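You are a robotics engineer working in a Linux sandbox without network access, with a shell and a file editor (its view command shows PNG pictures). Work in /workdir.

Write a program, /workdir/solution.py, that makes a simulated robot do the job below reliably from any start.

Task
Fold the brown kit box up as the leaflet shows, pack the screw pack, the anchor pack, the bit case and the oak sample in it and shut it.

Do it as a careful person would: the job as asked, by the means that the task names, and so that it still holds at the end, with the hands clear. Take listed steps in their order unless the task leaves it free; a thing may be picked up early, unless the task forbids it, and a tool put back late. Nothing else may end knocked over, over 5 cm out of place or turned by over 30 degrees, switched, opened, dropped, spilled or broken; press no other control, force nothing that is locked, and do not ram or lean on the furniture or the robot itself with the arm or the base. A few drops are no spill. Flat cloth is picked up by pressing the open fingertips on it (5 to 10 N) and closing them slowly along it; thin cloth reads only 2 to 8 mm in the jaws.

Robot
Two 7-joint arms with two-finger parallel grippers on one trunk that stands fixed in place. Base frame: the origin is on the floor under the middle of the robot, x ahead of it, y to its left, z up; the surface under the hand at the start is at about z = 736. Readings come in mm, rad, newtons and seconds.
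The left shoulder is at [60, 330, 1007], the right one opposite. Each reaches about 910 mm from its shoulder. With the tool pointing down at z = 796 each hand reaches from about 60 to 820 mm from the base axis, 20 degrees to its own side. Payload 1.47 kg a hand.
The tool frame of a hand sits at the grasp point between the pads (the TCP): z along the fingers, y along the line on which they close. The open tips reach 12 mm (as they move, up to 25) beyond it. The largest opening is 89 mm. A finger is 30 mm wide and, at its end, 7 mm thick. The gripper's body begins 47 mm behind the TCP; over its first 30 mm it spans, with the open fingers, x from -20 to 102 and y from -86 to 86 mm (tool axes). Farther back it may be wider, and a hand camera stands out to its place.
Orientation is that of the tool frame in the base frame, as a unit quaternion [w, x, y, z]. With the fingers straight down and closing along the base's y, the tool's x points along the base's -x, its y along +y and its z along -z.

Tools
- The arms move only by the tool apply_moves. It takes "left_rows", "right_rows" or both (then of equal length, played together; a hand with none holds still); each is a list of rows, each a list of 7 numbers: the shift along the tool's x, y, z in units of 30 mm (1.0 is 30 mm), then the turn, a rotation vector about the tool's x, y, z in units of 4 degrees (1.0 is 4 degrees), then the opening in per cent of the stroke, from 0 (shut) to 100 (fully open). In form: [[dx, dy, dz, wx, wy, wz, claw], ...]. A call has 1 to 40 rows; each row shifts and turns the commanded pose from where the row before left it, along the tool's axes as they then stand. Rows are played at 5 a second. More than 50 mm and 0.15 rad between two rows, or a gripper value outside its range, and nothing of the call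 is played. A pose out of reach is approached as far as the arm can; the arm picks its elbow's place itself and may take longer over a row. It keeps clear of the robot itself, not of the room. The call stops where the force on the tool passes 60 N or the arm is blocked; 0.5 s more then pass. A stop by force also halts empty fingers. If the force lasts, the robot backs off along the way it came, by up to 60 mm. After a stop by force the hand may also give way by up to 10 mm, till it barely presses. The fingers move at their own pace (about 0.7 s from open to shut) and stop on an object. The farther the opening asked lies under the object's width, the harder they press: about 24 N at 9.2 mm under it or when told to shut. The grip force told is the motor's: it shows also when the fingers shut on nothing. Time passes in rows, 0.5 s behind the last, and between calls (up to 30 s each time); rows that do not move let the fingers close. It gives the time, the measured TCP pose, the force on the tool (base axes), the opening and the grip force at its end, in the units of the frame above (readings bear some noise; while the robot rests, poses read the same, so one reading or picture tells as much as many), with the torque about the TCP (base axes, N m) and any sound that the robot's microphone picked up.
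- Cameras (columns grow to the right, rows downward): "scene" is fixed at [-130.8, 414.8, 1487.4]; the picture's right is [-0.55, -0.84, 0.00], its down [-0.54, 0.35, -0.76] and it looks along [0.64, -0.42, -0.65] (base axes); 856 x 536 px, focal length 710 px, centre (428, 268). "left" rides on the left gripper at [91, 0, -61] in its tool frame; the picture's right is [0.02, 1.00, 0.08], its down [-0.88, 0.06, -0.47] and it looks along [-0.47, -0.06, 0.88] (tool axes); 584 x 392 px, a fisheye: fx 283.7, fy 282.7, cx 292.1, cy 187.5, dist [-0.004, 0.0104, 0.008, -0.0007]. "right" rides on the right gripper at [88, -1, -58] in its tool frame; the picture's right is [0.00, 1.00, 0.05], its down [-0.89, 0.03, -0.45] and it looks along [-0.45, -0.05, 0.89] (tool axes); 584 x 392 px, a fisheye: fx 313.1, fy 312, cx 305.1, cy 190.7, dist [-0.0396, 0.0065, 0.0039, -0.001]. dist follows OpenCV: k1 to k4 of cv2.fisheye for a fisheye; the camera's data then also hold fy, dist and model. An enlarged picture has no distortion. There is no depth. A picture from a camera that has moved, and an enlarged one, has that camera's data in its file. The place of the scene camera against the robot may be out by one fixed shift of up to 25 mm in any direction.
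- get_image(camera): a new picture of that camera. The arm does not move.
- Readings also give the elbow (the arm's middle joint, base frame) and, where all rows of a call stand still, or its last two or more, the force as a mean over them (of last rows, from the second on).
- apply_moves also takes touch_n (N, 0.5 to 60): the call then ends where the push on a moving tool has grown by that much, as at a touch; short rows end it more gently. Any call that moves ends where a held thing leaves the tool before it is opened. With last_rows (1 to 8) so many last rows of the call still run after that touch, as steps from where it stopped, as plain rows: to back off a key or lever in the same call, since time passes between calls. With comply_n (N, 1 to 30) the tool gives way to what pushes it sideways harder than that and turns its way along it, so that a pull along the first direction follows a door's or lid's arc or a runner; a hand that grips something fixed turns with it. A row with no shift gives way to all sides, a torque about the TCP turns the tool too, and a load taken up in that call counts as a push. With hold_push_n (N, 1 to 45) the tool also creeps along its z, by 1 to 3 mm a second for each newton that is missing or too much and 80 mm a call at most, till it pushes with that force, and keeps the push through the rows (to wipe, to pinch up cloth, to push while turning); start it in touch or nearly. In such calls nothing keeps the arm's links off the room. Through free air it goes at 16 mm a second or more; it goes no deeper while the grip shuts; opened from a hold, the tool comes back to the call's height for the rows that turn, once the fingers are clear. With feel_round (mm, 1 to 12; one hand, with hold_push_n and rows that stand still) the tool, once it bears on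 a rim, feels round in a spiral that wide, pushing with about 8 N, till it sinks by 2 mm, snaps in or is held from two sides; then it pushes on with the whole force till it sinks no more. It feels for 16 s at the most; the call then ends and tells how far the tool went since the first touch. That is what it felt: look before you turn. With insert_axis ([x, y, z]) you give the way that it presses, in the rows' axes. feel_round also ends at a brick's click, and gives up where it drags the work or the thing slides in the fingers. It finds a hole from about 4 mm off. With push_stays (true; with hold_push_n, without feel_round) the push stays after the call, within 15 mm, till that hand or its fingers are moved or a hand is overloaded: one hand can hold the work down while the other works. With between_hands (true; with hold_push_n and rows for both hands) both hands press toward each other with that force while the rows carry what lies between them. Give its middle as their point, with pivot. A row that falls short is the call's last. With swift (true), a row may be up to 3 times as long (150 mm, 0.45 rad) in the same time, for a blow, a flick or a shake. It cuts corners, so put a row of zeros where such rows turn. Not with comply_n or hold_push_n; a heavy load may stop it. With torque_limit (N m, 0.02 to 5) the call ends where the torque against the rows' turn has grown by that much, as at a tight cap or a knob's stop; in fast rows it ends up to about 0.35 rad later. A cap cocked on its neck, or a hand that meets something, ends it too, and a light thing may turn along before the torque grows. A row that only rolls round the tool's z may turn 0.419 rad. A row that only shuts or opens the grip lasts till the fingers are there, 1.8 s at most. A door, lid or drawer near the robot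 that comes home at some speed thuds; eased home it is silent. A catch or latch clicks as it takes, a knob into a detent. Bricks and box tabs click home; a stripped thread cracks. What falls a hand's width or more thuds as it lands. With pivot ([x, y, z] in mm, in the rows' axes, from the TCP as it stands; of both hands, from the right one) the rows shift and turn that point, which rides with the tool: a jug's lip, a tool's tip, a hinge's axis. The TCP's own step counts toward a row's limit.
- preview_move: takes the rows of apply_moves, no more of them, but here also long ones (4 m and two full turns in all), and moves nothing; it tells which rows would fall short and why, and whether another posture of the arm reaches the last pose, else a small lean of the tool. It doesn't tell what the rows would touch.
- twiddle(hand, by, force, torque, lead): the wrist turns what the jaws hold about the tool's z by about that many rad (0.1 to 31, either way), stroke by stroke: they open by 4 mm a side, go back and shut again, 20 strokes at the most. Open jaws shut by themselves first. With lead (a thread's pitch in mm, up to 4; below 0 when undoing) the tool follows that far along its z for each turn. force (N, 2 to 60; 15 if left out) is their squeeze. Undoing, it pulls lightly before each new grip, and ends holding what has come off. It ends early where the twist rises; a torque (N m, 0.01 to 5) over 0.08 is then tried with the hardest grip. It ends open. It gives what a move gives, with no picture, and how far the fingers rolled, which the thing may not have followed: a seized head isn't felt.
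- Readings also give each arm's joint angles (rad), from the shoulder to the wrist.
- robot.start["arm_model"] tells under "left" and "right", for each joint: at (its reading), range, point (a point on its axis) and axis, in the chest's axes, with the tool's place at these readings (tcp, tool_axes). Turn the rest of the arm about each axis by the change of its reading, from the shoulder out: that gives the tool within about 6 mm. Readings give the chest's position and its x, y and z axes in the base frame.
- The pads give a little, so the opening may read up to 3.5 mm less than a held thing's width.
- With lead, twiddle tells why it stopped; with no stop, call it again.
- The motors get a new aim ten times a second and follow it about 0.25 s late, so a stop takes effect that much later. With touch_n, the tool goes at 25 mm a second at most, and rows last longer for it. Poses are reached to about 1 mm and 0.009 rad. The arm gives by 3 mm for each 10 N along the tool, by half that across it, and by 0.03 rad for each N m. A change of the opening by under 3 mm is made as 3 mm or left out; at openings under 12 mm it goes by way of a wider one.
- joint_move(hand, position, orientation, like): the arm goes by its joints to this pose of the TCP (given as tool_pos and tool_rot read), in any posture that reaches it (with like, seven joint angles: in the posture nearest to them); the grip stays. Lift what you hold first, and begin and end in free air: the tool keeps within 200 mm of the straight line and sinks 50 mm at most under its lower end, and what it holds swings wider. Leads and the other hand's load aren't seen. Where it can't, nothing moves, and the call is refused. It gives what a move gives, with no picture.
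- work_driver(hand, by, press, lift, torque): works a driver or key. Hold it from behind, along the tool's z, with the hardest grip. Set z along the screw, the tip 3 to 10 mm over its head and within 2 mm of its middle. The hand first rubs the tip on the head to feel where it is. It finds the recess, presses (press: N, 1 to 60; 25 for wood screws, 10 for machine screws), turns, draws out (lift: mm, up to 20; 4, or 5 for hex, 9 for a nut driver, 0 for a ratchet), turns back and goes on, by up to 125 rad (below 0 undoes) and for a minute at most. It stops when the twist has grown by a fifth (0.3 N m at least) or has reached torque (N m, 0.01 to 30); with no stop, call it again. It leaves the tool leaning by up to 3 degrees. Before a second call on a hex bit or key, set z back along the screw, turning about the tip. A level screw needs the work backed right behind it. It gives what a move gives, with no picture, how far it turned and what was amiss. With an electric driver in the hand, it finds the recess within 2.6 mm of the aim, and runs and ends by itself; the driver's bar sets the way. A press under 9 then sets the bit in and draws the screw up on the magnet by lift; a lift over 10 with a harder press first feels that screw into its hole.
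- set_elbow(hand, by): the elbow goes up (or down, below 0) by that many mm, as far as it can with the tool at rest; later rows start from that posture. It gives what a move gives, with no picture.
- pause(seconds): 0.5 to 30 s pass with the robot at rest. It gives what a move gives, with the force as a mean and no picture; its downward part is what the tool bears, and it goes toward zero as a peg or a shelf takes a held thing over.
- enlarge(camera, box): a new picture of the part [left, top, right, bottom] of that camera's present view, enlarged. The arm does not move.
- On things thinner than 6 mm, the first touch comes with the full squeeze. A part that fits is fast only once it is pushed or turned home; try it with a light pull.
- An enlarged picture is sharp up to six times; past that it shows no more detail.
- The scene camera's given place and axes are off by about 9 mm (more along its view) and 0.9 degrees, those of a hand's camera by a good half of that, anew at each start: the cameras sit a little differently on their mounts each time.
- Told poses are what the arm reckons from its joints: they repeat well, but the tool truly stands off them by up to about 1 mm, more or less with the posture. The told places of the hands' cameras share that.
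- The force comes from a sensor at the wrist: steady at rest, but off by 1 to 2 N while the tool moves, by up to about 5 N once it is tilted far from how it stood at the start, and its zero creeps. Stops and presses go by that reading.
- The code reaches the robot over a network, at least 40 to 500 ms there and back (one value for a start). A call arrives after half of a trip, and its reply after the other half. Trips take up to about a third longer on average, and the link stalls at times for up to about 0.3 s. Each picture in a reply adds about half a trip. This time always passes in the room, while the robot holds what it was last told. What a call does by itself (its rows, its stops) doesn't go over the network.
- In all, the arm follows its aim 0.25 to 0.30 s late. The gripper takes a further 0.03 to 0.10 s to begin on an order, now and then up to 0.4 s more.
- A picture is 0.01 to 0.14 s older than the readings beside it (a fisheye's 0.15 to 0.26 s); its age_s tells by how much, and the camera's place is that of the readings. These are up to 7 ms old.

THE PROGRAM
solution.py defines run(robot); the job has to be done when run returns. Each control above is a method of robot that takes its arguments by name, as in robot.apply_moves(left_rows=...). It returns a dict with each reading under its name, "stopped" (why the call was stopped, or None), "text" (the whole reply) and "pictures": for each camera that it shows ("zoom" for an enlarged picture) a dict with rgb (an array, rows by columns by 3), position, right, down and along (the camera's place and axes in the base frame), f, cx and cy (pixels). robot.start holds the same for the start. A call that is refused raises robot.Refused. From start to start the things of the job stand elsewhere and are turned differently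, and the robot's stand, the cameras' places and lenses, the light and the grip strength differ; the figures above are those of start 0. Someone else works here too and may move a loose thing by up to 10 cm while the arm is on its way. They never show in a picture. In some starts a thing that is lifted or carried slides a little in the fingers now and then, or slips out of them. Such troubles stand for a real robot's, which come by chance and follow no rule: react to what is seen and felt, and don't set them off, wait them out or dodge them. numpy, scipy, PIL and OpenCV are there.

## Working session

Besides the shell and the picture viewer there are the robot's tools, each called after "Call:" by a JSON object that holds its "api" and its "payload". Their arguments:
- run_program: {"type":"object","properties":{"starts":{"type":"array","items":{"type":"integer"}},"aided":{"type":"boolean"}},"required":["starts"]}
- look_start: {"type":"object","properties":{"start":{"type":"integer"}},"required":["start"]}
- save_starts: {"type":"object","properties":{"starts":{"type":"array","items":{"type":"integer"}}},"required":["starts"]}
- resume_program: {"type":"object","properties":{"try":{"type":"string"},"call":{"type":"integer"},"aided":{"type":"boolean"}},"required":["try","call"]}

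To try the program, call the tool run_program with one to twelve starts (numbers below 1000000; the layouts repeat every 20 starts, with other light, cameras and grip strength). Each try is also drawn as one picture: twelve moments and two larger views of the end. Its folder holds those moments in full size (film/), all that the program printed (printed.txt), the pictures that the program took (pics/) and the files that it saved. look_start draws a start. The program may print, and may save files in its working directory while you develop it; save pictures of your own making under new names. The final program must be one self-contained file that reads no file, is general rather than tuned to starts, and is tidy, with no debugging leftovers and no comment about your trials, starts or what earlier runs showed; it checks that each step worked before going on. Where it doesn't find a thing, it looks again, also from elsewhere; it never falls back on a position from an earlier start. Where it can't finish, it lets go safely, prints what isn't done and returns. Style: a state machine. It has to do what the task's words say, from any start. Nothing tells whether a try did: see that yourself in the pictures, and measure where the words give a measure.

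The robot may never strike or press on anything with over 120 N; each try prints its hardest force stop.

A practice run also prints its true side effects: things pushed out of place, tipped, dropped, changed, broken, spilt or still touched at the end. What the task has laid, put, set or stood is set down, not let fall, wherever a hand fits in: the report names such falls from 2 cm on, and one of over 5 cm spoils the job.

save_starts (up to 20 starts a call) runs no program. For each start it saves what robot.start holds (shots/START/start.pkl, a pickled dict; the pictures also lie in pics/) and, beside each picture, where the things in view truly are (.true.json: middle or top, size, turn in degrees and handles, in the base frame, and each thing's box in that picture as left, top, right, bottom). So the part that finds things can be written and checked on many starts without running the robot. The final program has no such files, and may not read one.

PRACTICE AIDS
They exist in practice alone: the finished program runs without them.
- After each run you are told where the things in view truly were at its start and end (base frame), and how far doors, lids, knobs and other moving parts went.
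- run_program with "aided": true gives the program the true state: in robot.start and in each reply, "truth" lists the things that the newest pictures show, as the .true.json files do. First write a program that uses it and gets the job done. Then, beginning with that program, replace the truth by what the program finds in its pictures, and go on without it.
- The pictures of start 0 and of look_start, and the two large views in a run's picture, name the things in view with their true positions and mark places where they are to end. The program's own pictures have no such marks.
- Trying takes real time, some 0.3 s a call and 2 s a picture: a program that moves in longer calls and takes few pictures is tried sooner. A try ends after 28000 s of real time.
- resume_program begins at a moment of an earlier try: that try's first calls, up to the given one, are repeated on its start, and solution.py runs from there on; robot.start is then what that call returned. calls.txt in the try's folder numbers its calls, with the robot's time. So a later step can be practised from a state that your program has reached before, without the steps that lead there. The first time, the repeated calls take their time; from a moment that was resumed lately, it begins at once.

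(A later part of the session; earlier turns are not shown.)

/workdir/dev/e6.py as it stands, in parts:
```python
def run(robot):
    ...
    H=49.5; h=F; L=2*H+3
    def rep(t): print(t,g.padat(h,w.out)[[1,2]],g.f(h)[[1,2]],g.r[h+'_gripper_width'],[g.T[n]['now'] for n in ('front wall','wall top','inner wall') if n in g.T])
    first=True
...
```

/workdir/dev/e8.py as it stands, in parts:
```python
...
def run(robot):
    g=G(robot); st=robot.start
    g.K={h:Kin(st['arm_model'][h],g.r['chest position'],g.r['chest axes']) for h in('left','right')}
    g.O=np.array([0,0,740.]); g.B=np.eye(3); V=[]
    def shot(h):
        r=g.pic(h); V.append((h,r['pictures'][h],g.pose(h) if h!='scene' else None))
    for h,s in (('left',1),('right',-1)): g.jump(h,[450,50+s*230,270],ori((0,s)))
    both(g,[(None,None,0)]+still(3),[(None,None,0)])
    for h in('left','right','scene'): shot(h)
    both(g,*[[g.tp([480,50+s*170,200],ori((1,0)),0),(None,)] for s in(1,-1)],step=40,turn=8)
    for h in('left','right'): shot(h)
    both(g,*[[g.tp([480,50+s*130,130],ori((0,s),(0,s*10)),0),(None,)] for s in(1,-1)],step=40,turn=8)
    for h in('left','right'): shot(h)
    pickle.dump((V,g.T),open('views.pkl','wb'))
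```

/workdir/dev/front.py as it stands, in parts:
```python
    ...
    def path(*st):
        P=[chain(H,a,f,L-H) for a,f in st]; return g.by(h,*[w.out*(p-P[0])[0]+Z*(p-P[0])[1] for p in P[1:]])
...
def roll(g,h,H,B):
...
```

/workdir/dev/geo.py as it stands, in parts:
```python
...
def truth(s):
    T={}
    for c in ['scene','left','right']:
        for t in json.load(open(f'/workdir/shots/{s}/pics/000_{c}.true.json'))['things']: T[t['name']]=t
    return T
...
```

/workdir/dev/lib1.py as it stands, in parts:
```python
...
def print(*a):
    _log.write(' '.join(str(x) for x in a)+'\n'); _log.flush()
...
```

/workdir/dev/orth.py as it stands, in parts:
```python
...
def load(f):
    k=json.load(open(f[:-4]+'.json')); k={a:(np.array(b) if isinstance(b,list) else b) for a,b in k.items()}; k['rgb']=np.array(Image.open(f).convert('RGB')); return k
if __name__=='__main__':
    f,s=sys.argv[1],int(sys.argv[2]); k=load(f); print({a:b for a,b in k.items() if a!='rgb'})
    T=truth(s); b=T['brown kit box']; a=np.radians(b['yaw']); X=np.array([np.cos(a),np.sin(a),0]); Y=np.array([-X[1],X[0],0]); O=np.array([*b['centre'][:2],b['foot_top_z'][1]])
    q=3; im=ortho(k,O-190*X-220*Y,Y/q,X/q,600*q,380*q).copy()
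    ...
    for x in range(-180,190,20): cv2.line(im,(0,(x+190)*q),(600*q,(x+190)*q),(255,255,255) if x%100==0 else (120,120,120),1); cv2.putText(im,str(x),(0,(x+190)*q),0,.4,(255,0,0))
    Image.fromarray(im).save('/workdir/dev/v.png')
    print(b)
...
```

```bash
mkdir -p /workdir/src && cd /workdir && cat > src/a_base.py <<'E'
"""Fold the kit box, pack the four things in it and shut it.

Lengths are in mm, angles in degrees and forces in N.  The box frame lies on the table under the middle of
the box's floor, with X across the box, Y from the front wall toward the lid and Z up.
"""
import cv2
import numpy as np
from scipy.spatial.transform import Rotation

X, Y, Z = np.eye(3)


def sin(a):
    return np.sin(np.radians(a))


def cos(a):
    return np.cos(np.radians(a))


def bearing(v):
    return float(np.degrees(np.arctan2(v[1], v[0])))


def wrap(a, period=360):
    return (a + period / 2) % period - period / 2


def vec(*v):
    return np.array([*v, 0, 0][:3], float)


def norm(v):
    return float(np.linalg.norm(v))


def unit(v):
    return np.asarray(v, float) / norm(v)


def turn(axis, angle):
    return cv2.Rodrigues(unit(axis) * np.radians(angle))[0]


class Frame:
    """An origin and three axes (the columns of a matrix)."""

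    def __init__(self, origin=(0, 0, 0), axes=None):
        self.origin = np.asarray(origin, float)
        self.axes = np.eye(3) if axes is None else axes

    def out(self, points):
        return np.asarray(points, float) @ self.axes.T + self.origin

    def into(self, points):
        return (np.asarray(points, float) - self.origin) @ self.axes

    def __mul__(self, inner):
        return Frame(self.out(inner.origin), self.axes @ inner.axes)

    def inverse(self):
        return Frame(-self.origin @ self.axes, self.axes.T)


def about(point, axis, angle):
    """The turn about a line, as a frame."""
    axes = turn(axis, angle)
    return Frame(point - axes @ point, axes)


class Trouble(Exception):
    """A step did not have its effect."""


E
cat > src/b_model.py <<'E'
# ---------------------------------------------------------------- the box's shape

CARD = 3.0
WALL_TOP = 7.0
SIDES = (1, -1)


def blank_panels(w, d, h):
    """name -> (parent, a point of its crease, direction away from the crease, corners), all in the flat blank."""
    def both_sides(*half):
        return [*half, *[(-x, y) for x, y in half[::-1]]]

    a, b, lid = w / 2, d / 2, d - 10
    top, inner, back = -b - h, -b - h - WALL_TOP, b + h
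    flap, wing = h - 9, 0.8 * h
    panels = {
        'floor': (None, (0, 0), Y, both_sides((a, -b), (a, b))),
        'front': ('floor', (0, -b), -Y, both_sides((a + 1.5, top), (a + 1.5, -b))),
        'top': ('front', (0, top), -Y, both_sides((a - 2, inner), (a - 2, top))),
        'inner': ('top', (0, inner), -Y, both_sides((a - 5, inner - h + 3), (a - 2, inner))),
        'back': ('floor', (0, b), Y, both_sides((a, b), (a, back))),
        'lid': ('back', (0, back), Y, both_sides((a - 4.5, back), (a - 4.5, back + lid))),
        'flap': ('lid', (0, back + lid), Y, both_sides((a - 9, back + lid), (a - 21, back + lid + flap))),
    }
    for s in SIDES:
        def mirrored(*corners):
            return [(s * x, y) for x, y in corners]

        panels['side', s] = ('floor', (s * a, 0), s * X, mirrored((a, 3 - b), (a + h, 3 - b), (a + h, b - 3), (a, b - 3)))
        for e, length in ((-1, 62), (1, h + 4)):
            ear = ((3, 0), (h - 2, 0), (h - 2, length - 21), (h - 12, length), (3, length))
            panels['ear', s, e] = (('side', s), (0, e * (b - 3)), e * Y,
                                   mirrored(*[(a + x, e * (b - 3 + y)) for x, y in ear]))
        tab = ((0.19, 0), (0.2, 3.5), (0.36, 3.5), (0.37, 0))
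        panels['tab', s] = ('inner', (0, 0), -Y, mirrored(*[(x * w, inner - h + 3 - y) for x, y in tab]))
        edge = ((5, 0), (8, 0.2), (14, 0.425), (30, 0.75), (52, 1), (lid - 21, 1), (lid - 7, 0))
        panels['wing', s] = ('lid', (s * (a - 4.5), 0), s * X, mirrored(*[(a - 4.5 + x * wing, back + y) for y, x in edge]))
    return panels


class Box:
    """Place, size and fold angles of the box, as far as they are known; panels not listed lie flat."""

    def __init__(self, values):
        self.values = dict(values)

    def __getitem__(self, name):
        return self.values.get(name, 0.0)

    def changed(self, values):
        return Box({**self.values, **values})

    @property
    def size(self):
        return self['w'], self['d'], self['h']

    @property
    def frame(self):
        return Frame((self['x'], self['y'], self['z']), turn(Z, self['yaw']))

    def panels(self):
        """name -> (the panel's frame in the room, its corners on the card's middle plane in that frame)."""
        placed = {}
        for name, (parent, crease, away, corners) in blank_panels(*self.size).items():
            frame = placed[parent][0] if parent else self.frame
            if self[name]:
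                frame = frame * about(vec(*crease, CARD / 2), vec(away[1], -away[0]), self[name])
            placed[name] = frame, np.array([(x, y, CARD / 2) for x, y in corners])
        return placed

    def edges(self):
        """Start, end and panel normal of every edge of every panel, in the room."""
        rows = []
        for frame, corners in self.panels().values():
            points = frame.out(corners)
            rows += [(p, points[i - 1], frame.axes[:, 2]) for i, p in enumerate(points)]
        return np.array(rows)


E
cat > src/c_vision.py <<'E'
# ---------------------------------------------------------------- seeing

class View:
    """One picture.  `mount` corrects its camera's told place: a turn (rad) and a shift, in the camera's axes."""

    def __init__(self, camera, picture, mount):
        self.camera, self.lens, self.mount = camera, picture, mount
        self.told = Frame(picture['position'], np.column_stack([picture[k] for k in ('right', 'down', 'along')]))
        self.rgb = np.asarray(picture['rgb'], np.float32)
        soft = cv2.GaussianBlur(self.rgb, (0, 0), 0.7) + 12
        self.warmth = np.log(soft[..., 0] / soft[..., 2])
        self.light = soft.max(axis=2)

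    @property
    def frame(self):
        return self.told * Frame(self.mount[3:], cv2.Rodrigues(self.mount[:3])[0])

    def project(self, points):
        lens = self.lens
        x, y, z = np.moveaxis(self.frame.into(points), -1, 0)
        if lens.get('model') == 'fisheye':
            r = np.hypot(x, y) + 1e-9
            angle = np.minimum(np.arctan2(r, z), 1.7)
            scale = angle * np.polyval([*lens['dist'][::-1], 1], angle ** 2) / r
        else:
            scale = 1 / np.maximum(z, 20)
        return np.stack([lens['cx'] + lens['f'] * x * scale, lens['cy'] + lens.get('fy', lens['f']) * y * scale], -1)

    def shows(self, pixels, margin=3):
        rows, columns = self.warmth.shape
        inside = np.all((pixels > margin) & (pixels < np.array([columns, rows]) - 1 - margin), axis=-1)
        off_centre = np.hypot(pixels[..., 0] - self.lens['cx'], pixels[..., 1] - self.lens['cy'])
        return inside & (off_centre < 0.97 * self.lens['f'])

    def cover(self, outlines):
        """The pixels inside any of these closed outlines in the room."""
        mask = np.zeros(self.warmth.shape, np.uint8)
        steps = np.arange(8)[None, :, None] / 8
        for corners in outlines:
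            rim = corners[:, None] + steps * (np.roll(corners, -1, 0) - corners)[:, None]
            cv2.fillPoly(mask, [np.round(self.project(rim.reshape(-1, 3)) * 8).astype(np.int32)], 1, shift=3)
        return mask


def sample(image, pixels):
    pixels = pixels.astype(np.float32)
    return cv2.remap(image, pixels[..., 0], pixels[..., 1], cv2.INTER_LINEAR, borderMode=cv2.BORDER_REPLICATE)


def edge_points(edges, index, along, face):
    start, end, normal = np.moveaxis(edges[index], 1, 0)
    return start + (end - start) * along[:, None] + normal * (face * CARD / 2)[:, None]


class Outline:
    """Points on the box's expected outline in one view, each paired with the card's edge found near it."""

    def __init__(self, view, box, search):
        self.view = view
        edges = box.edges()
        lengths = np.linalg.norm(edges[:, 1] - edges[:, 0], axis=1)
        spots = [(i, (k + 1) / (n + 1)) for i, n in enumerate((lengths / 6 - 0.5).astype(int)) for k in range(n)]
        index, along = np.array([i for i, _ in spots]), np.array([t for _, t in spots])
        mask = view.cover([frame.out(corners + Z * z) for frame, corners in box.panels().values()
                           for z in (-CARD / 2, 0, CARD / 2)])

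        middle = edge_points(edges, index, along, 0 * along)
        pixels = view.project(middle)
        normal = (view.project(edge_points(edges, index, along + 0.01, 0 * along)) - pixels)[:, ::-1] * (1, -1)
        normal /= np.linalg.norm(normal, axis=1, keepdims=True) + 1e-9

        def across(image, offsets):
            return sample(image, pixels[:, None] + normal[:, None] * np.asarray(offsets, float)[None, :, None])

        normal[across(mask, [5])[:, 0] > across(mask, [-5])[:, 0]] *= -1
        face = np.sign(np.sum((view.project(edge_points(edges, index, along, 0 * along + 1)) - pixels) * normal, axis=1))
        upward = edges[index, 2, 2]
        face = np.where((upward > 0.9) & (middle[:, 2] < box['z'] + 2 * CARD), 1, face)
        pixels = view.project(edge_points(edges, index, along, face))
        usable = view.shows(pixels, 6) & across(mask, [-2, -4]).all(1) & ~across(mask, [4, 6, 8]).any(1)
        self.expected = int(usable.sum())

        offsets = np.arange(-search - 4, search + 4.1, 0.5)
        level = self.card_level(view, mask)
        profile = across(level, offsets)
        sums = np.cumsum(profile, axis=1)
        inner, outer = (sums[:, 7:-9] - sums[:, 1:-15]) / 6, (sums[:, 15:-1] - sums[:, 9:-7]) / 6
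        best = np.argmax(inner - outer - 0.1 * np.abs(offsets[8:-8]) / search, axis=1)
        rows = np.arange(len(best))
        usable &= (inner[rows, best] > 0.7) & ((inner - outer)[rows, best] > 0.35)
        light = across(view.light, offsets)
        usable &= light[rows, best + 16] > 0.4 * light[rows, best]

        near = best[:, None] + np.arange(1, 14)
        colours = across(view.rgb, offsets)[rows[:, None], near]
        change = np.maximum(np.diff(np.linalg.norm(colours - colours[:, :1], axis=2), axis=1), 1e-3) ** 3
        shift = np.sum(change * (offsets[near[:, 1:]] - 0.25), axis=1) / change.sum(axis=1)
        self.spots = index[usable], along[usable], face[usable]
        self.normal = normal[usable]
        self.found = (pixels + normal * shift[:, None])[usable]

    @staticmethod
    def card_level(view, mask):
        """The picture scaled from 0 for the table's hue to 1 for the card's."""
        ring = (cv2.dilate(mask, np.ones((41, 41), np.uint8)) > mask) & (view.light > 70)
        inside = (mask > 0) & (view.light > 100)
        if ring.sum() < 200 or inside.sum() < 200:
            return np.zeros_like(view.warmth)
        table, card = np.percentile(view.warmth[ring], 25), np.median(view.warmth[inside])
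        return np.clip((view.warmth - table) / max(card - table, 0.1), 0, 1).astype(np.float32)

    def misses(self, edges):
        return np.sum((self.view.project(edge_points(edges, *self.spots)) - self.found) * self.normal, axis=1)


MOUNT_DOUBT = np.array([0.01, 0.01, 0.01, 4, 4, 5])


def fit_box(box, views, doubts, searches, mounts=()):
    """Adjust the values named in `doubts` (and the given camera mounts, in place) to the card's edges in the views.

    Returns the box, the share of the expected outline that fits, and how uncertain each value still is."""
    names = list(doubts)
    prior = np.array([box[n] for n in names] + [0] * 6 * len(mounts))
    doubt = np.array([doubts[n] for n in names] + list(MOUNT_DOUBT) * len(mounts), float)
    state = np.concatenate([prior[:len(names)], *mounts])

    def adopt(values):
        for i, mount in enumerate(mounts):
            mount[:] = values[len(names) + 6 * i:][:6]
        return box.changed(dict(zip(names, values)))

    def misses(values):
        edges = adopt(values).edges()
        return np.concatenate([outline.misses(edges) for outline in outlines])

    for search in searches:
        outlines = [Outline(view, adopt(state), search) for view in views]
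        miss = misses(state)
        slope = np.column_stack([(misses(state + nudge) - miss) / 0.01 for nudge in np.diag(doubt) * 0.01])
        step = np.zeros(len(state))
        for scale in (search, search / 2, search / 4, search / 4):
            weight = 1 / (1 + ((miss + slope @ step) / scale) ** 2) ** 2 / max(1, search / 3) ** 2
            stiffness = slope.T @ (slope * weight[:, None]) + np.eye(len(state))
            step = np.linalg.solve(stiffness, (prior - state) / doubt - slope.T @ (weight * miss))
        state = state + step * doubt
    share = np.sum(np.abs(misses(state)) < 1.5) / max(1, sum(outline.expected for outline in outlines))
    spread = np.sqrt(np.diag(np.linalg.inv(stiffness))) * doubt
    return adopt(state), share, dict(zip(names, spread))


class TopView:
    """A level grid in the room, on which pictures are laid out as seen from above."""

    def __init__(self, low, high, z, pitch):
        self.low, self.pitch = np.array(low, float), pitch
        x, y = np.meshgrid(*[np.arange(a, b, pitch) for a, b in zip(low, high)])
        self.points = np.dstack([x, y, np.full(x.shape, z)])

    def lay(self, view, image):
        """The image on the grid, and where the view has a clear sight of the grid."""
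        pixels = view.project(self.points)
        return sample(image, pixels), view.shows(pixels) & (sample(view.light, pixels) > 75)

    def cell(self, points):
        return (np.asarray(points)[..., :2] - self.low) / self.pitch

    def place(self, cells):
        return np.asarray(cells) * self.pitch + self.low


TYPICAL_SIZE = {'w': 210.0, 'd': 155.0, 'h': 49.0}


def spot_blank(views, table_z):
    """A first guess of where the flat blank lies: where its shape is warm in hue and its surroundings are cold."""
    grid = TopView((-50, -700), (1050, 800), table_z, 5)
    total, count = 0, 1e-6
    for view in views:
        warmth, seen = grid.lay(view, view.warmth)
        if seen.sum() > 500:
            cold, warm = np.percentile(warmth[seen], (10, 96))
            total, count = total + seen * (np.clip((warmth - cold) / max(warm - cold, 0.2), 0, 1) - 0.5), count + seen
    picture = (total / count).astype(np.float32)
    best = -np.inf, None
    for yaw in range(0, 360, 3):
        box = Box({**TYPICAL_SIZE, 'yaw': yaw, 'z': table_z})
        shape = np.zeros((161, 161), np.uint8)
        for frame, corners in box.panels().values():
            cv2.fillPoly(shape, [np.round(frame.out(corners)[:, :2] / grid.pitch + 80).astype(np.int32)], 1)
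        pattern = 2.0 * shape - cv2.dilate(shape, np.ones((9, 9))) - 0.7 * cv2.erode(shape, np.ones((11, 11)))
        _, score, _, cell = cv2.minMaxLoc(cv2.filter2D(picture, -1, pattern, borderType=cv2.BORDER_CONSTANT))
        if score > best[0]:
            best = score, box.changed(dict(zip('xy', grid.place(cell))))
    return best[1]


E
cat > dev/t1.py <<'E'
import pickle,sys,time
for f in ('a_base','b_model','c_vision'): exec(open(f'/workdir/src/{f}.py').read())
np.set_printoptions(precision=1,suppress=True,linewidth=220)
import glob
def loadv(s):
    V,T=pickle.load(open(sorted(glob.glob(f'/workdir/runs/*_start{s}/views.pkl'))[0],'rb'))
    M={c:np.zeros(6) for c in('left','right','scene')}
    return [View(c,p,M[c]) for c,p,_ in V if c!='scene'],T,M
def draw(view,box,search=3,z=2):
    im=cv2.resize(view.rgb.astype(np.uint8),None,fx=z,fy=z,interpolation=cv2.INTER_CUBIC)
    for f,c in box.panels().values():
        c=f.out(c+Z*1.5); rim=(c[:,None]+np.arange(8)[None,:,None]/8*(np.roll(c,-1,0)-c)[:,None]).reshape(-1,3)
        cv2.polylines(im,[np.round((view.project(rim)+.5)*z*8-4).astype(np.int32)],True,(255,255,255),1,cv2.LINE_AA,3)
    o=Outline(view,box,search); m=o.misses(box.edges())
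    for p,e in zip(o.found,m): cv2.circle(im,tuple(np.round((p+.5)*z-.5).astype(int).tolist()),2,(0,255,0) if abs(e)<1.5 else (255,0,0),-1)
    return im
if __name__=='__main__':
  out={}
  for s in [int(a) for a in sys.argv[1:]] or (0,1,2,3,4,5,6,7,28,9):
    V,T,M=loadv(s); b=T['box']; t=time.time()
    c=spot_blank(V,740); t1=time.time()-t
    f,sh,sp=fit_box(c,V,dict(x=20,y=20,z=15,yaw=5,w=15,d=15,h=5),(16,16,10,6,4,3,3),[M['left'],M['right']])
    e=lambda f:np.array([f['x']-b['centre'][0],f['y']-b['centre'][1],f['z']-b['foot_top_z'][0],wrap(f['yaw']-b['yaw']),f['w']-b['size'][0],f['d']-b['size'][1],f['h']])
    Ht=np.linalg.norm(np.subtract(T['lid']['pivot'],T['wall top']['pivot']))/2-b['size'][1]/2 if 'wall top' in T else 0
    print(s,e(c)[:4],e(f),f'Ht {Ht:.1f} share {sh:.2f}',*[M[h]*[57,57,57,1,1,1] for h in('left','right')],f'{t1:.1f} {time.time()-t:.1f}')
    out[s]=f.values,M
  pickle.dump(out,open('/tmp/fits.pkl','wb'))
  from PIL import Image
  Image.fromarray(np.vstack([draw(V[i],f) for i in (4,3)])).save('/workdir/dev/v.png')
E
python3 dev/t1.py
```

```text
0 [-7. -2.  4.  0.] [ 0.2  0.2 -0.5 -0.3 -0.3 -0.3 54. ] Ht 53.1 share 0.57 [-0.7  0.1 -0.3  3.3  1.6 -2.6] [ -0.1  -0.7   0.6  -0.5   1.5 -16.6] 0.5 1.0
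1 [0. 6. 5. 0.] [ 0.1  1.   2.9 -0.3 -0.4  0.6 52.4] Ht 52.7 share 0.64 [-0.5  0.3 -0.5  0.7  4.8 -0.1] [-0.1  0.3  0.2  1.4  0.1  1.4] 0.4 0.9
2 [ 2. -1. -6.  2.] [-0.8 -0.   0.9 -0.  -0.6  0.1 44.6] Ht 44.1 share 0.75 [ 0.6 -0.3 -0.1  3.4 -3.5 -4.1] [ 0.3  0.5 -0.3 -2.5 -5.3  0.3] 0.4 0.9
3 [ 0. -6. -6.  0.] [ 0.3 -0.5 -1.2 -0.1 -0.4 -0.5 45.6] Ht 44.8 share 0.66 [-0.2  0.  -0.3  0.7 -0.6 -5.4] [ 0.3 -0.   0.2 -3.3 -4.5  2.7] 0.4 0.9
4 [ 4.  1. -6.  0.] [ 0.5  0.7  2.  -0.3  0.8 -0.6 50.1] Ht 49.1 share 0.79 [-0.5  0.2 -0.1  5.2 -2.6  2.5] [ 0.3  0.6 -0.1  2.7  3.8 -7.1] 0.4 0.9
5 [ 1.  2. -1. -1.] [ 0.4  1.1  2.1 -0.2 -1.3 -0.8 48.2] Ht 47.9 share 0.59 [ 0.5 -0.2 -0.2 -4.9  0.3 -2.1] [ 0.   0.5 -0.3 -4.9  3.1  4.3] 0.4 0.9
6 [  3.  10. -10.   0.] [-0.6  0.3  1.4 -0.   0.4  1.3 48.1] Ht 48.7 share 0.61 [ -0.2   0.3  -0.8   4.6   4.6 -12.7] [-0.   0.2 -0.5  0.2 -0.8 -2.3] 0.4 0.9
7 [-2. -2. -8.  0.] [-0.1 -1.1  1.1 -0.6 -0.9 -1.6 47.3] Ht 46.6 share 0.71 [-0.2 -0.1  0.3 -5.1  3.3 -8.1] [-0.2 -0.1 -0.3  2.9  1.3  4.8] 0.4 0.9
28 [1. 2. 0. 0.] [-0.1  0.2 -1.2 -0.   1.3  0.5 49.6] Ht 49.0 share 0.66 [ 0.4  0.1 -0.1  2.5  2.2 -8.4] [-0.6 -0.2  0.2  4.4 -3.4 -1.4] 0.4 0.9
9 [ 13.   2. -10.  -3.] [-0.1 -2.2 -0.4 -0.2 -0.7 -1.3 48.1] Ht 47.1 share 0.73 [ 0.3 -0.3 -0.6 -1.8  7.2  3.2] [ 0.5  0.4  0.4 -1.9  0.9 -0.3] 0.4 0.8
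```

View /workdir/dev/v.png

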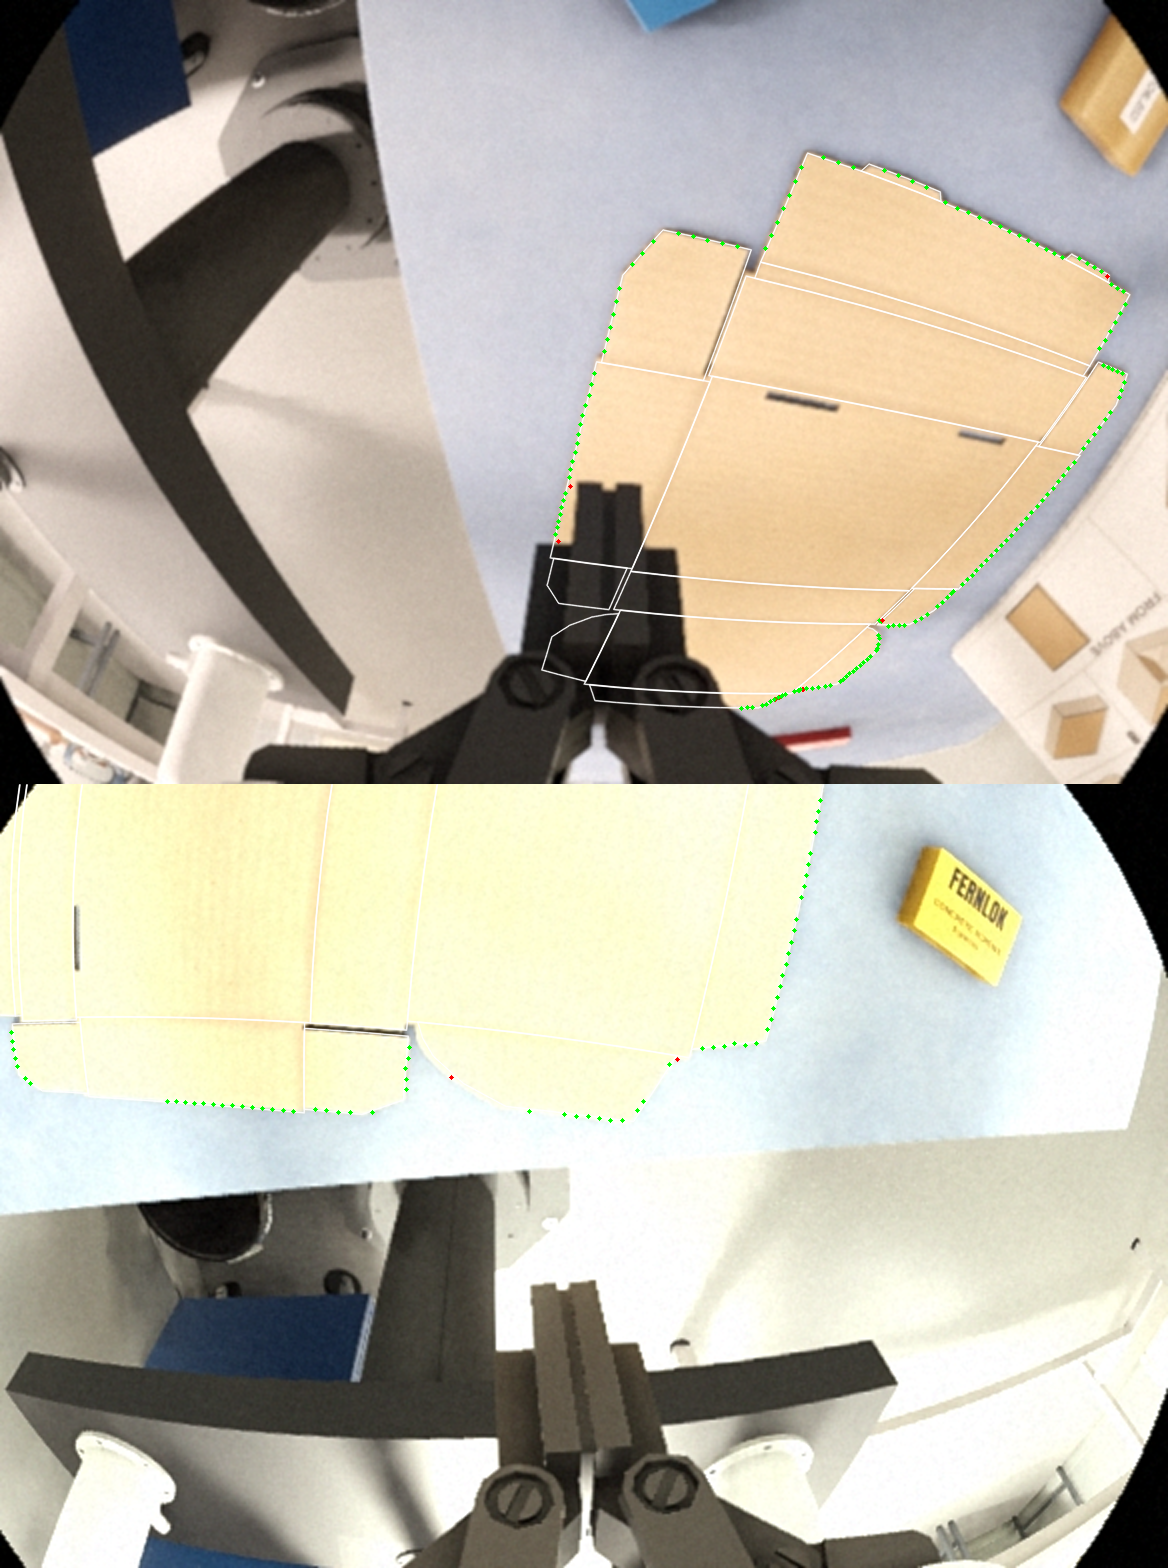

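```bash
cd /workdir
sed -i 's/0.01, 0.01, 0.01, 4, 4, 5/0.01, 0.01, 0.01, 4, 4, 8/' src/c_vision.py
cat > dev/t2.py <<'E'
exec(open('/workdir/dev/t1.py').read().split("if __name__")[0])
F=pickle.load(open('/tmp/fits.pkl','rb')); res={}; dims=[]
order=sorted(F,key=lambda s:F[s][0]['h'])
for s in order:
    V,T,M=loadv(s); b=T['box']
    for h in M: M[h][:]=F[s][1][h]
    Ht=np.linalg.norm(np.subtract(T['lid']['pivot'],T['wall top']['pivot']))/2-b['size'][1]/2
    f=Box(F[s][0]).changed(dict(z=b['foot_top_z'][0],w=b['size'][0],d=b['size'][1],h=Ht))
    f,sh,sp=fit_box(f,V,dict(x=2,y=2,z=.05,yaw=1,w=.03,d=.03,h=.02),(4,3,3),[M['left'],M['right']])
    dims.append(f.size); E=f.edges(); names=[(n if isinstance(n,str) else n[0]+''.join(map(str,n[2:])),i) for n,(_,c) in f.panels().items() for i in range(len(c))]
    cen=[fr.out(c).mean(0) for n,(fr,c) in f.panels().items() for i in range(len(c))]
    for v in V:
        o=Outline(v,f,5); m=o.misses(E); P=edge_points(E,*o.spots)
        for j,i in enumerate(o.spots[0]):
            n=unit(np.cross(E[i,1]-E[i,0],Z)); n*=np.sign(n@(P[j]-cen[i])); k=(v.project(P[j]+n)-v.project(P[j]))@o.normal[j]
            if abs(k)>.7: res.setdefault(names[i],{}).setdefault(s,[]).append(-m[j]/k)
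print(np.array(dims).T)
for n in sorted(res): print(n,np.array([np.median(res[n].get(s,[np.nan])) for s in order]))
E
python3 dev/t2.py
```

```text
[[218.  208.  202.  204.  222.  218.  214.  197.  214.  212. ]
 [165.  168.  158.  150.  146.  162.  153.  149.  157.  158. ]
 [ 44.1  44.8  46.6  47.1  48.7  47.9  49.   49.1  52.7  53.1]]
('ear-1', 2) [ 0.1  0.2 -0.   0.2 -0.   0.1 -0.1 -0.   0.3  0.1]
('ear-1', 3) [-0.7 -0.2 -0.7 -0.9  0.9 -0.1  0.1 -1.1  0.4 -0.3]
('ear-1', 4) [ 0.5 -1.1 -2.  -2.3  3.1  0.3  0.3 -3.1  0.4 -0.6]
('ear1', 2) [ 0.  -0.3 -0.3  0.1 -0.5 -0.5 -0.5  0.2 -0.2 -0. ]
('ear1', 3) [1.3 1.1 1.1 1.7 0.7 1.1 1.1 1.1 1.2 1.3]
('ear1', 4) [3.  2.9 1.8 2.3 3.2 3.4 3.8 4.8 2.4 2.2]
('flap', 1) [-0.1 -0.3  0.5 -0.   nan -1.  -0.5 -0.5  0.   nan]
('flap', 2) [ 0.2  0.2 -0.2  0.   0.2  0.   0.3  0.1  0.2  0.3]
('flap', 3) [-0.3 -0.2  0.   nan -0.9  nan -0.1 -0.2  nan -0.1]
('inner', 0) [0.5 0.4 0.1 0.2 0.2 0.1 0.2 0.9 0.1 0.4]
('inner', 1) [-1.4 -2.2 -0.2 -0.3 -0.4 -0.3 -2.9  nan -0.2 -0.6]
('inner', 3) [-1.5 -0.3 -0.2  nan  0.  -0.1 -1.9 -0.5 -0.3 -0.5]
('lid', 1) [ 0.4  0.4  0.6  1.2  nan -0.4  0.1  nan  1.5  nan]
('lid', 2) [nan nan 1.  nan nan nan 1.9 nan nan nan]
('lid', 3) [-0.2  0.  -0.2  nan  0.5  nan -0.   0.9  nan  0.3]
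('side', 2) [-0.4 -0.2 -0.  -0.  -0.3 -0.2 -0.6 -0.  -0.2 -0. ]
('tab', 0) [-3.4 -3.5 -3.6 -3.6 -3.4 -3.  -3.6 -3.5 -3.2 -3.4]
('tab', 2) [-0.1 -0.2 -0.3 -0.2 -0.3 -0.5 -0.3  0.1 -0.4 -0.1]
('wing', 1) [nan nan nan nan nan nan nan nan nan 0.2]
('wing', 2) [ 0.6  0.8  1.3  1.8  0.2 -0.1 -0.7  nan  0.5 -0.3]
('wing', 3) [ 0.5  0.4  0.8  nan  0.3 -0.4 -0.4 -0.2  0.6  0.8]
('wing', 4) [-0.7 -0.9  0.2  0.9  0.8 -0.3  0.3  0.7  1.2  1.6]
('wing', 5) [0.6 0.3 0.7 0.6 0.5 0.6 0.7 1.2 2.1 2.8]
('wing', 6) [-0.8 -0.8 -0.2 -0.4  0.3 -0.8 -0.2  0.  -0.2 -0.6]
```

```bash
cd /workdir && python3 - <<'E'
import re
s=open('src/b_model.py').read()
s=s.replace("flap, wing = h - 9, 0.8 * h","flap, wing, foot = h - 9, h - 8.5, inner - h + 3\n    tab = [(x * w, foot - y) for x, y in ((0.19, 0), (0.2, 3.3), (0.36, 3.3), (0.37, 0))]")
s=s.replace("both_sides((a - 5, inner - h + 3), (a - 2, inner))","both_sides(*tab, (a - 5, foot), (a - 2.5, inner))")
s=s.replace("((-1, 62), (1, h + 4))","((-1, 0.2 * w + 19), (1, h + 7))")
s=re.sub(r"        tab = \(\(0.19.*\n.*\n","",s)
open('src/b_model.py','w').write(s)
E
python3 dev/t1.py | cut -c1-110
cat > dev/t3.py <<'E'
exec(open('/workdir/dev/t1.py').read().split("if __name__")[0])
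from PIL import Image
ims=[]
for s in range(20):
    st=pickle.load(open(f'/workdir/shots/{s}/start.pkl','rb')); sys.path.insert(0,'/workdir/dev'); from geo import truth
    z=truth(s)['brown kit box']['foot_top_z'][0]
    g=TopView((150,-600),(1000,750),z,3.4); best=None
    for c in('scene','right','left'):
        v=View(c,st['pictures'][c],np.zeros(6)); im,seen=g.lay(v,v.rgb); sat=(im.max(2)-im.min(2))/(im.max(2)+20)*seen
        sat=(sat>.13)*(2 if c=='scene' else 1)+seen*.1
        if best is None: best=sat; out=im*seen[...,None]
        else: m=sat>best; out[m]=im[m]; best=np.maximum(best,sat)
    out=np.ascontiguousarray(out.astype(np.uint8).transpose(1,0,2)[::-1,::-1])
    for x in (300,400,700,800): r=int((1000-x)/3.4); out[r,::4]=(255,0,0)
    out[::4,int(750/3.4)]=(255,0,0)
    cv2.putText(out,str(s),(5,20),0,.7,(255,0,0),2); ims.append(out)
Image.fromarray(np.vstack([np.hstack(ims[i:i+4]) for i in range(0,20,4)])).save('/workdir/dev/v.png')
E
python3 dev/t3.py
```

```text
0 [-7.  3.  4.  0.] [ 0.3  0.4  0.2 -0.4  0.5  0.1 53.8] Ht 53.1 share 0.59 [-0.7  0.2 -0.2  2.8  2.  -3.1] [ 
1 [0. 6. 5. 0.] [ 0.1  0.8  2.2 -0.4 -0.2  0.8 52.4] Ht 52.7 share 0.71 [-0.5  0.3 -0.5  0.8  4.3  0.8] [-0.1 
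2 [-3. -1. -6.  2.] [-0.7 -0.   1.1 -0.  -0.3  0.3 44.6] Ht 44.1 share 0.81 [ 0.6 -0.2 -0.1  3.3 -3.6 -4.7] [ 
3 [ 0. -6. -6.  0.] [ 0.3  0.3 -0.6 -0.1  0.   0.7 45. ] Ht 44.8 share 0.69 [-0.2  0.1 -0.3  0.3 -0.4 -5.9] [ 
4 [ 4.  1. -6.  0.] [ 1.2 -0.5  1.  -0.4  1.6  0.8 49.8] Ht 49.1 share 0.84 [-0.4  0.2 -0.1  5.2 -2.2  1.3] [ 
5 [ 1.  2. -1. -1.] [ 0.2  0.8  2.1 -0.1 -1.  -0.5 48.1] Ht 47.9 share 0.63 [ 0.5 -0.2 -0.1 -5.1  0.5 -2.1] [ 
6 [  3.  10. -10.   0.] [-0.7  0.3  0.8 -0.2  0.7  1.3 48.2] Ht 48.7 share 0.65 [ -0.2   0.3  -0.7   4.6   4.6
7 [-2. -2. -8.  0.] [ 0.   0.2  1.7 -0.5  0.1  0.3 46.3] Ht 46.6 share 0.75 [-0.3 -0.1  0.3 -5.3  3.2 -7.9] [-
28 [1. 2. 0. 0.] [ 0.2  0.1 -1.6 -0.1  1.1  0.8 49.4] Ht 49.0 share 0.69 [ 0.3  0.1 -0.1  2.6  1.5 -7.6] [-0.6
9 [ 13.   2. -10.  -3.] [-0.2 -0.8  0.9 -0.2  0.1  0.  47.2] Ht 47.1 share 0.72 [ 0.3 -0.3 -0.7 -1.6  7.8  2.3
```

View /workdir/dev/v.png

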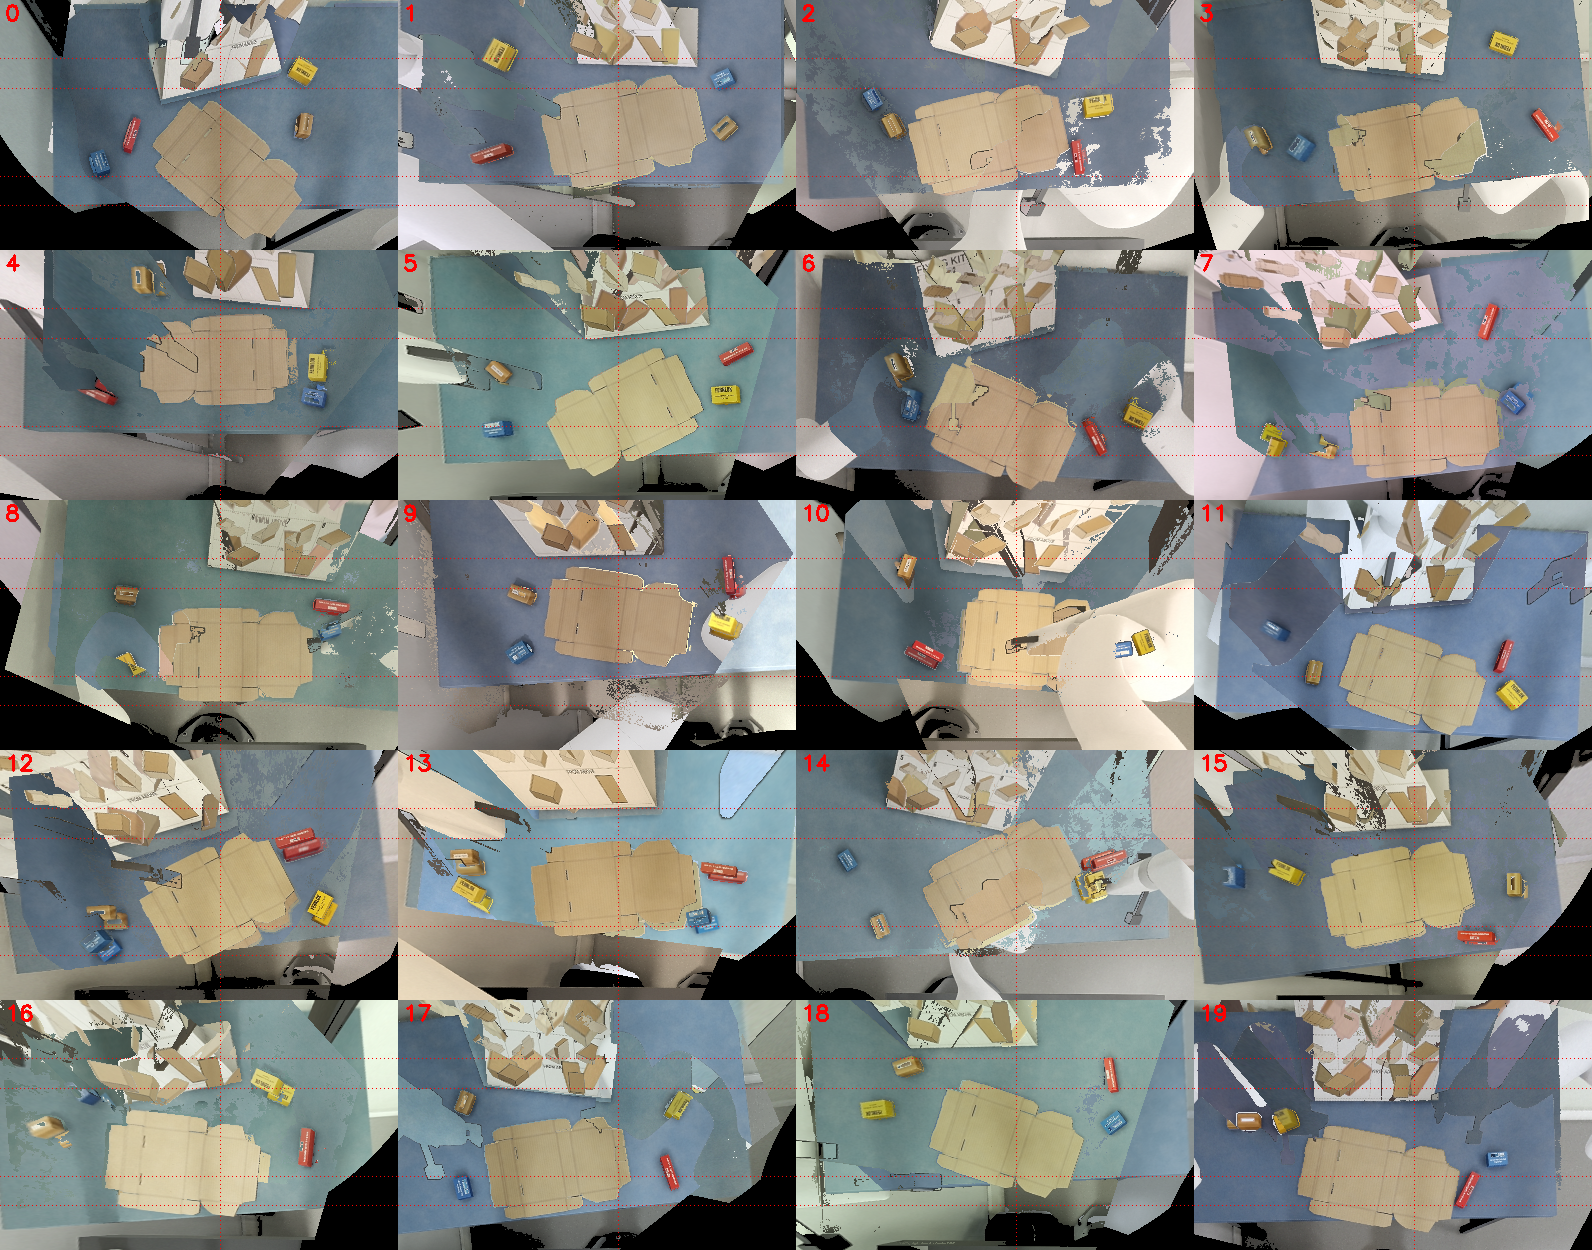

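```bash
cd /workdir
cat > dev/t4.py <<'E'
exec(open('/workdir/dev/t1.py').read().split("if __name__")[0])
sys.path.insert(0,'/workdir/dev'); from geo import truth
import os
def sets():
    for s in (0,1,2,3,4,5,6,7,28,9):
        V,T,M=loadv(s); yield s,V,T
    for s in sorted(map(int,os.listdir('/workdir/shots'))):
        st=pickle.load(open(f'/workdir/shots/{s}/start.pkl','rb')); T=truth(s); T['box']=T['brown kit box']
        yield s,[View(c,st['pictures'][c],np.zeros(6)) for c in('left','right')],T
if __name__=='__main__':
  im=np.full((700,1400,3),255,np.uint8); col={'screw pack':(220,200,0),'anchor pack':(0,0,255),'bit case':(255,0,0),'oak sample':(150,80,0),'box':(255,150,200)}
  for s,V,T in sets():
    for v in V:
        L=np.log(cv2.GaussianBlur(v.rgb,(0,0),.7)+12)
        for n in col:
            if n not in T: continue
            t=T[n]; F=Frame([*t['centre'][:2],t['foot_top_z'][1]],turn(Z,t['yaw']))
            a=np.linspace(0,2*np.pi,40); sq=np.c_[np.cos(a),np.sin(a),0*a]; sq/=np.abs(sq).max(1,keepdims=True)
            p=v.project(F.out(sq*t['size']*.33)); q=v.project(F.out(sq*(np.array(t['size'])/2+(35 if n!='box' else 130))))
            if not v.shows(p).all() or np.percentile(sample(v.light,p[None]),20)<70 or norm(F.origin[:2]-v.frame.origin[:2])>350: continue
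            c=np.median(sample(L,p[None])[0],0); r=np.median(sample(L,q[None])[0],0)
            f=lambda c,o:(int(o+280+(c[0]-c[1])*250),int(450-(c[1]-c[2])*200))
            cv2.circle(im,f(c,0),3,col[n],-1); cv2.circle(im,f(c-r,700),3,col[n],-1)
            if n!='box': cv2.circle(im,f(r,0),2,(0,160,160),-1)
  for o in (0,700):
    for k in np.arange(-1,2.1,.5):
        im[::3,min(1399,int(o+280+k*250))]=0 if k==0 else 180; im[int(450-k*200),::3]=0 if k==0 else 180
  cv2.imwrite('/workdir/dev/v.png',im[...,::-1])
E
python3 dev/t4.py
```

```text
(no output)
```

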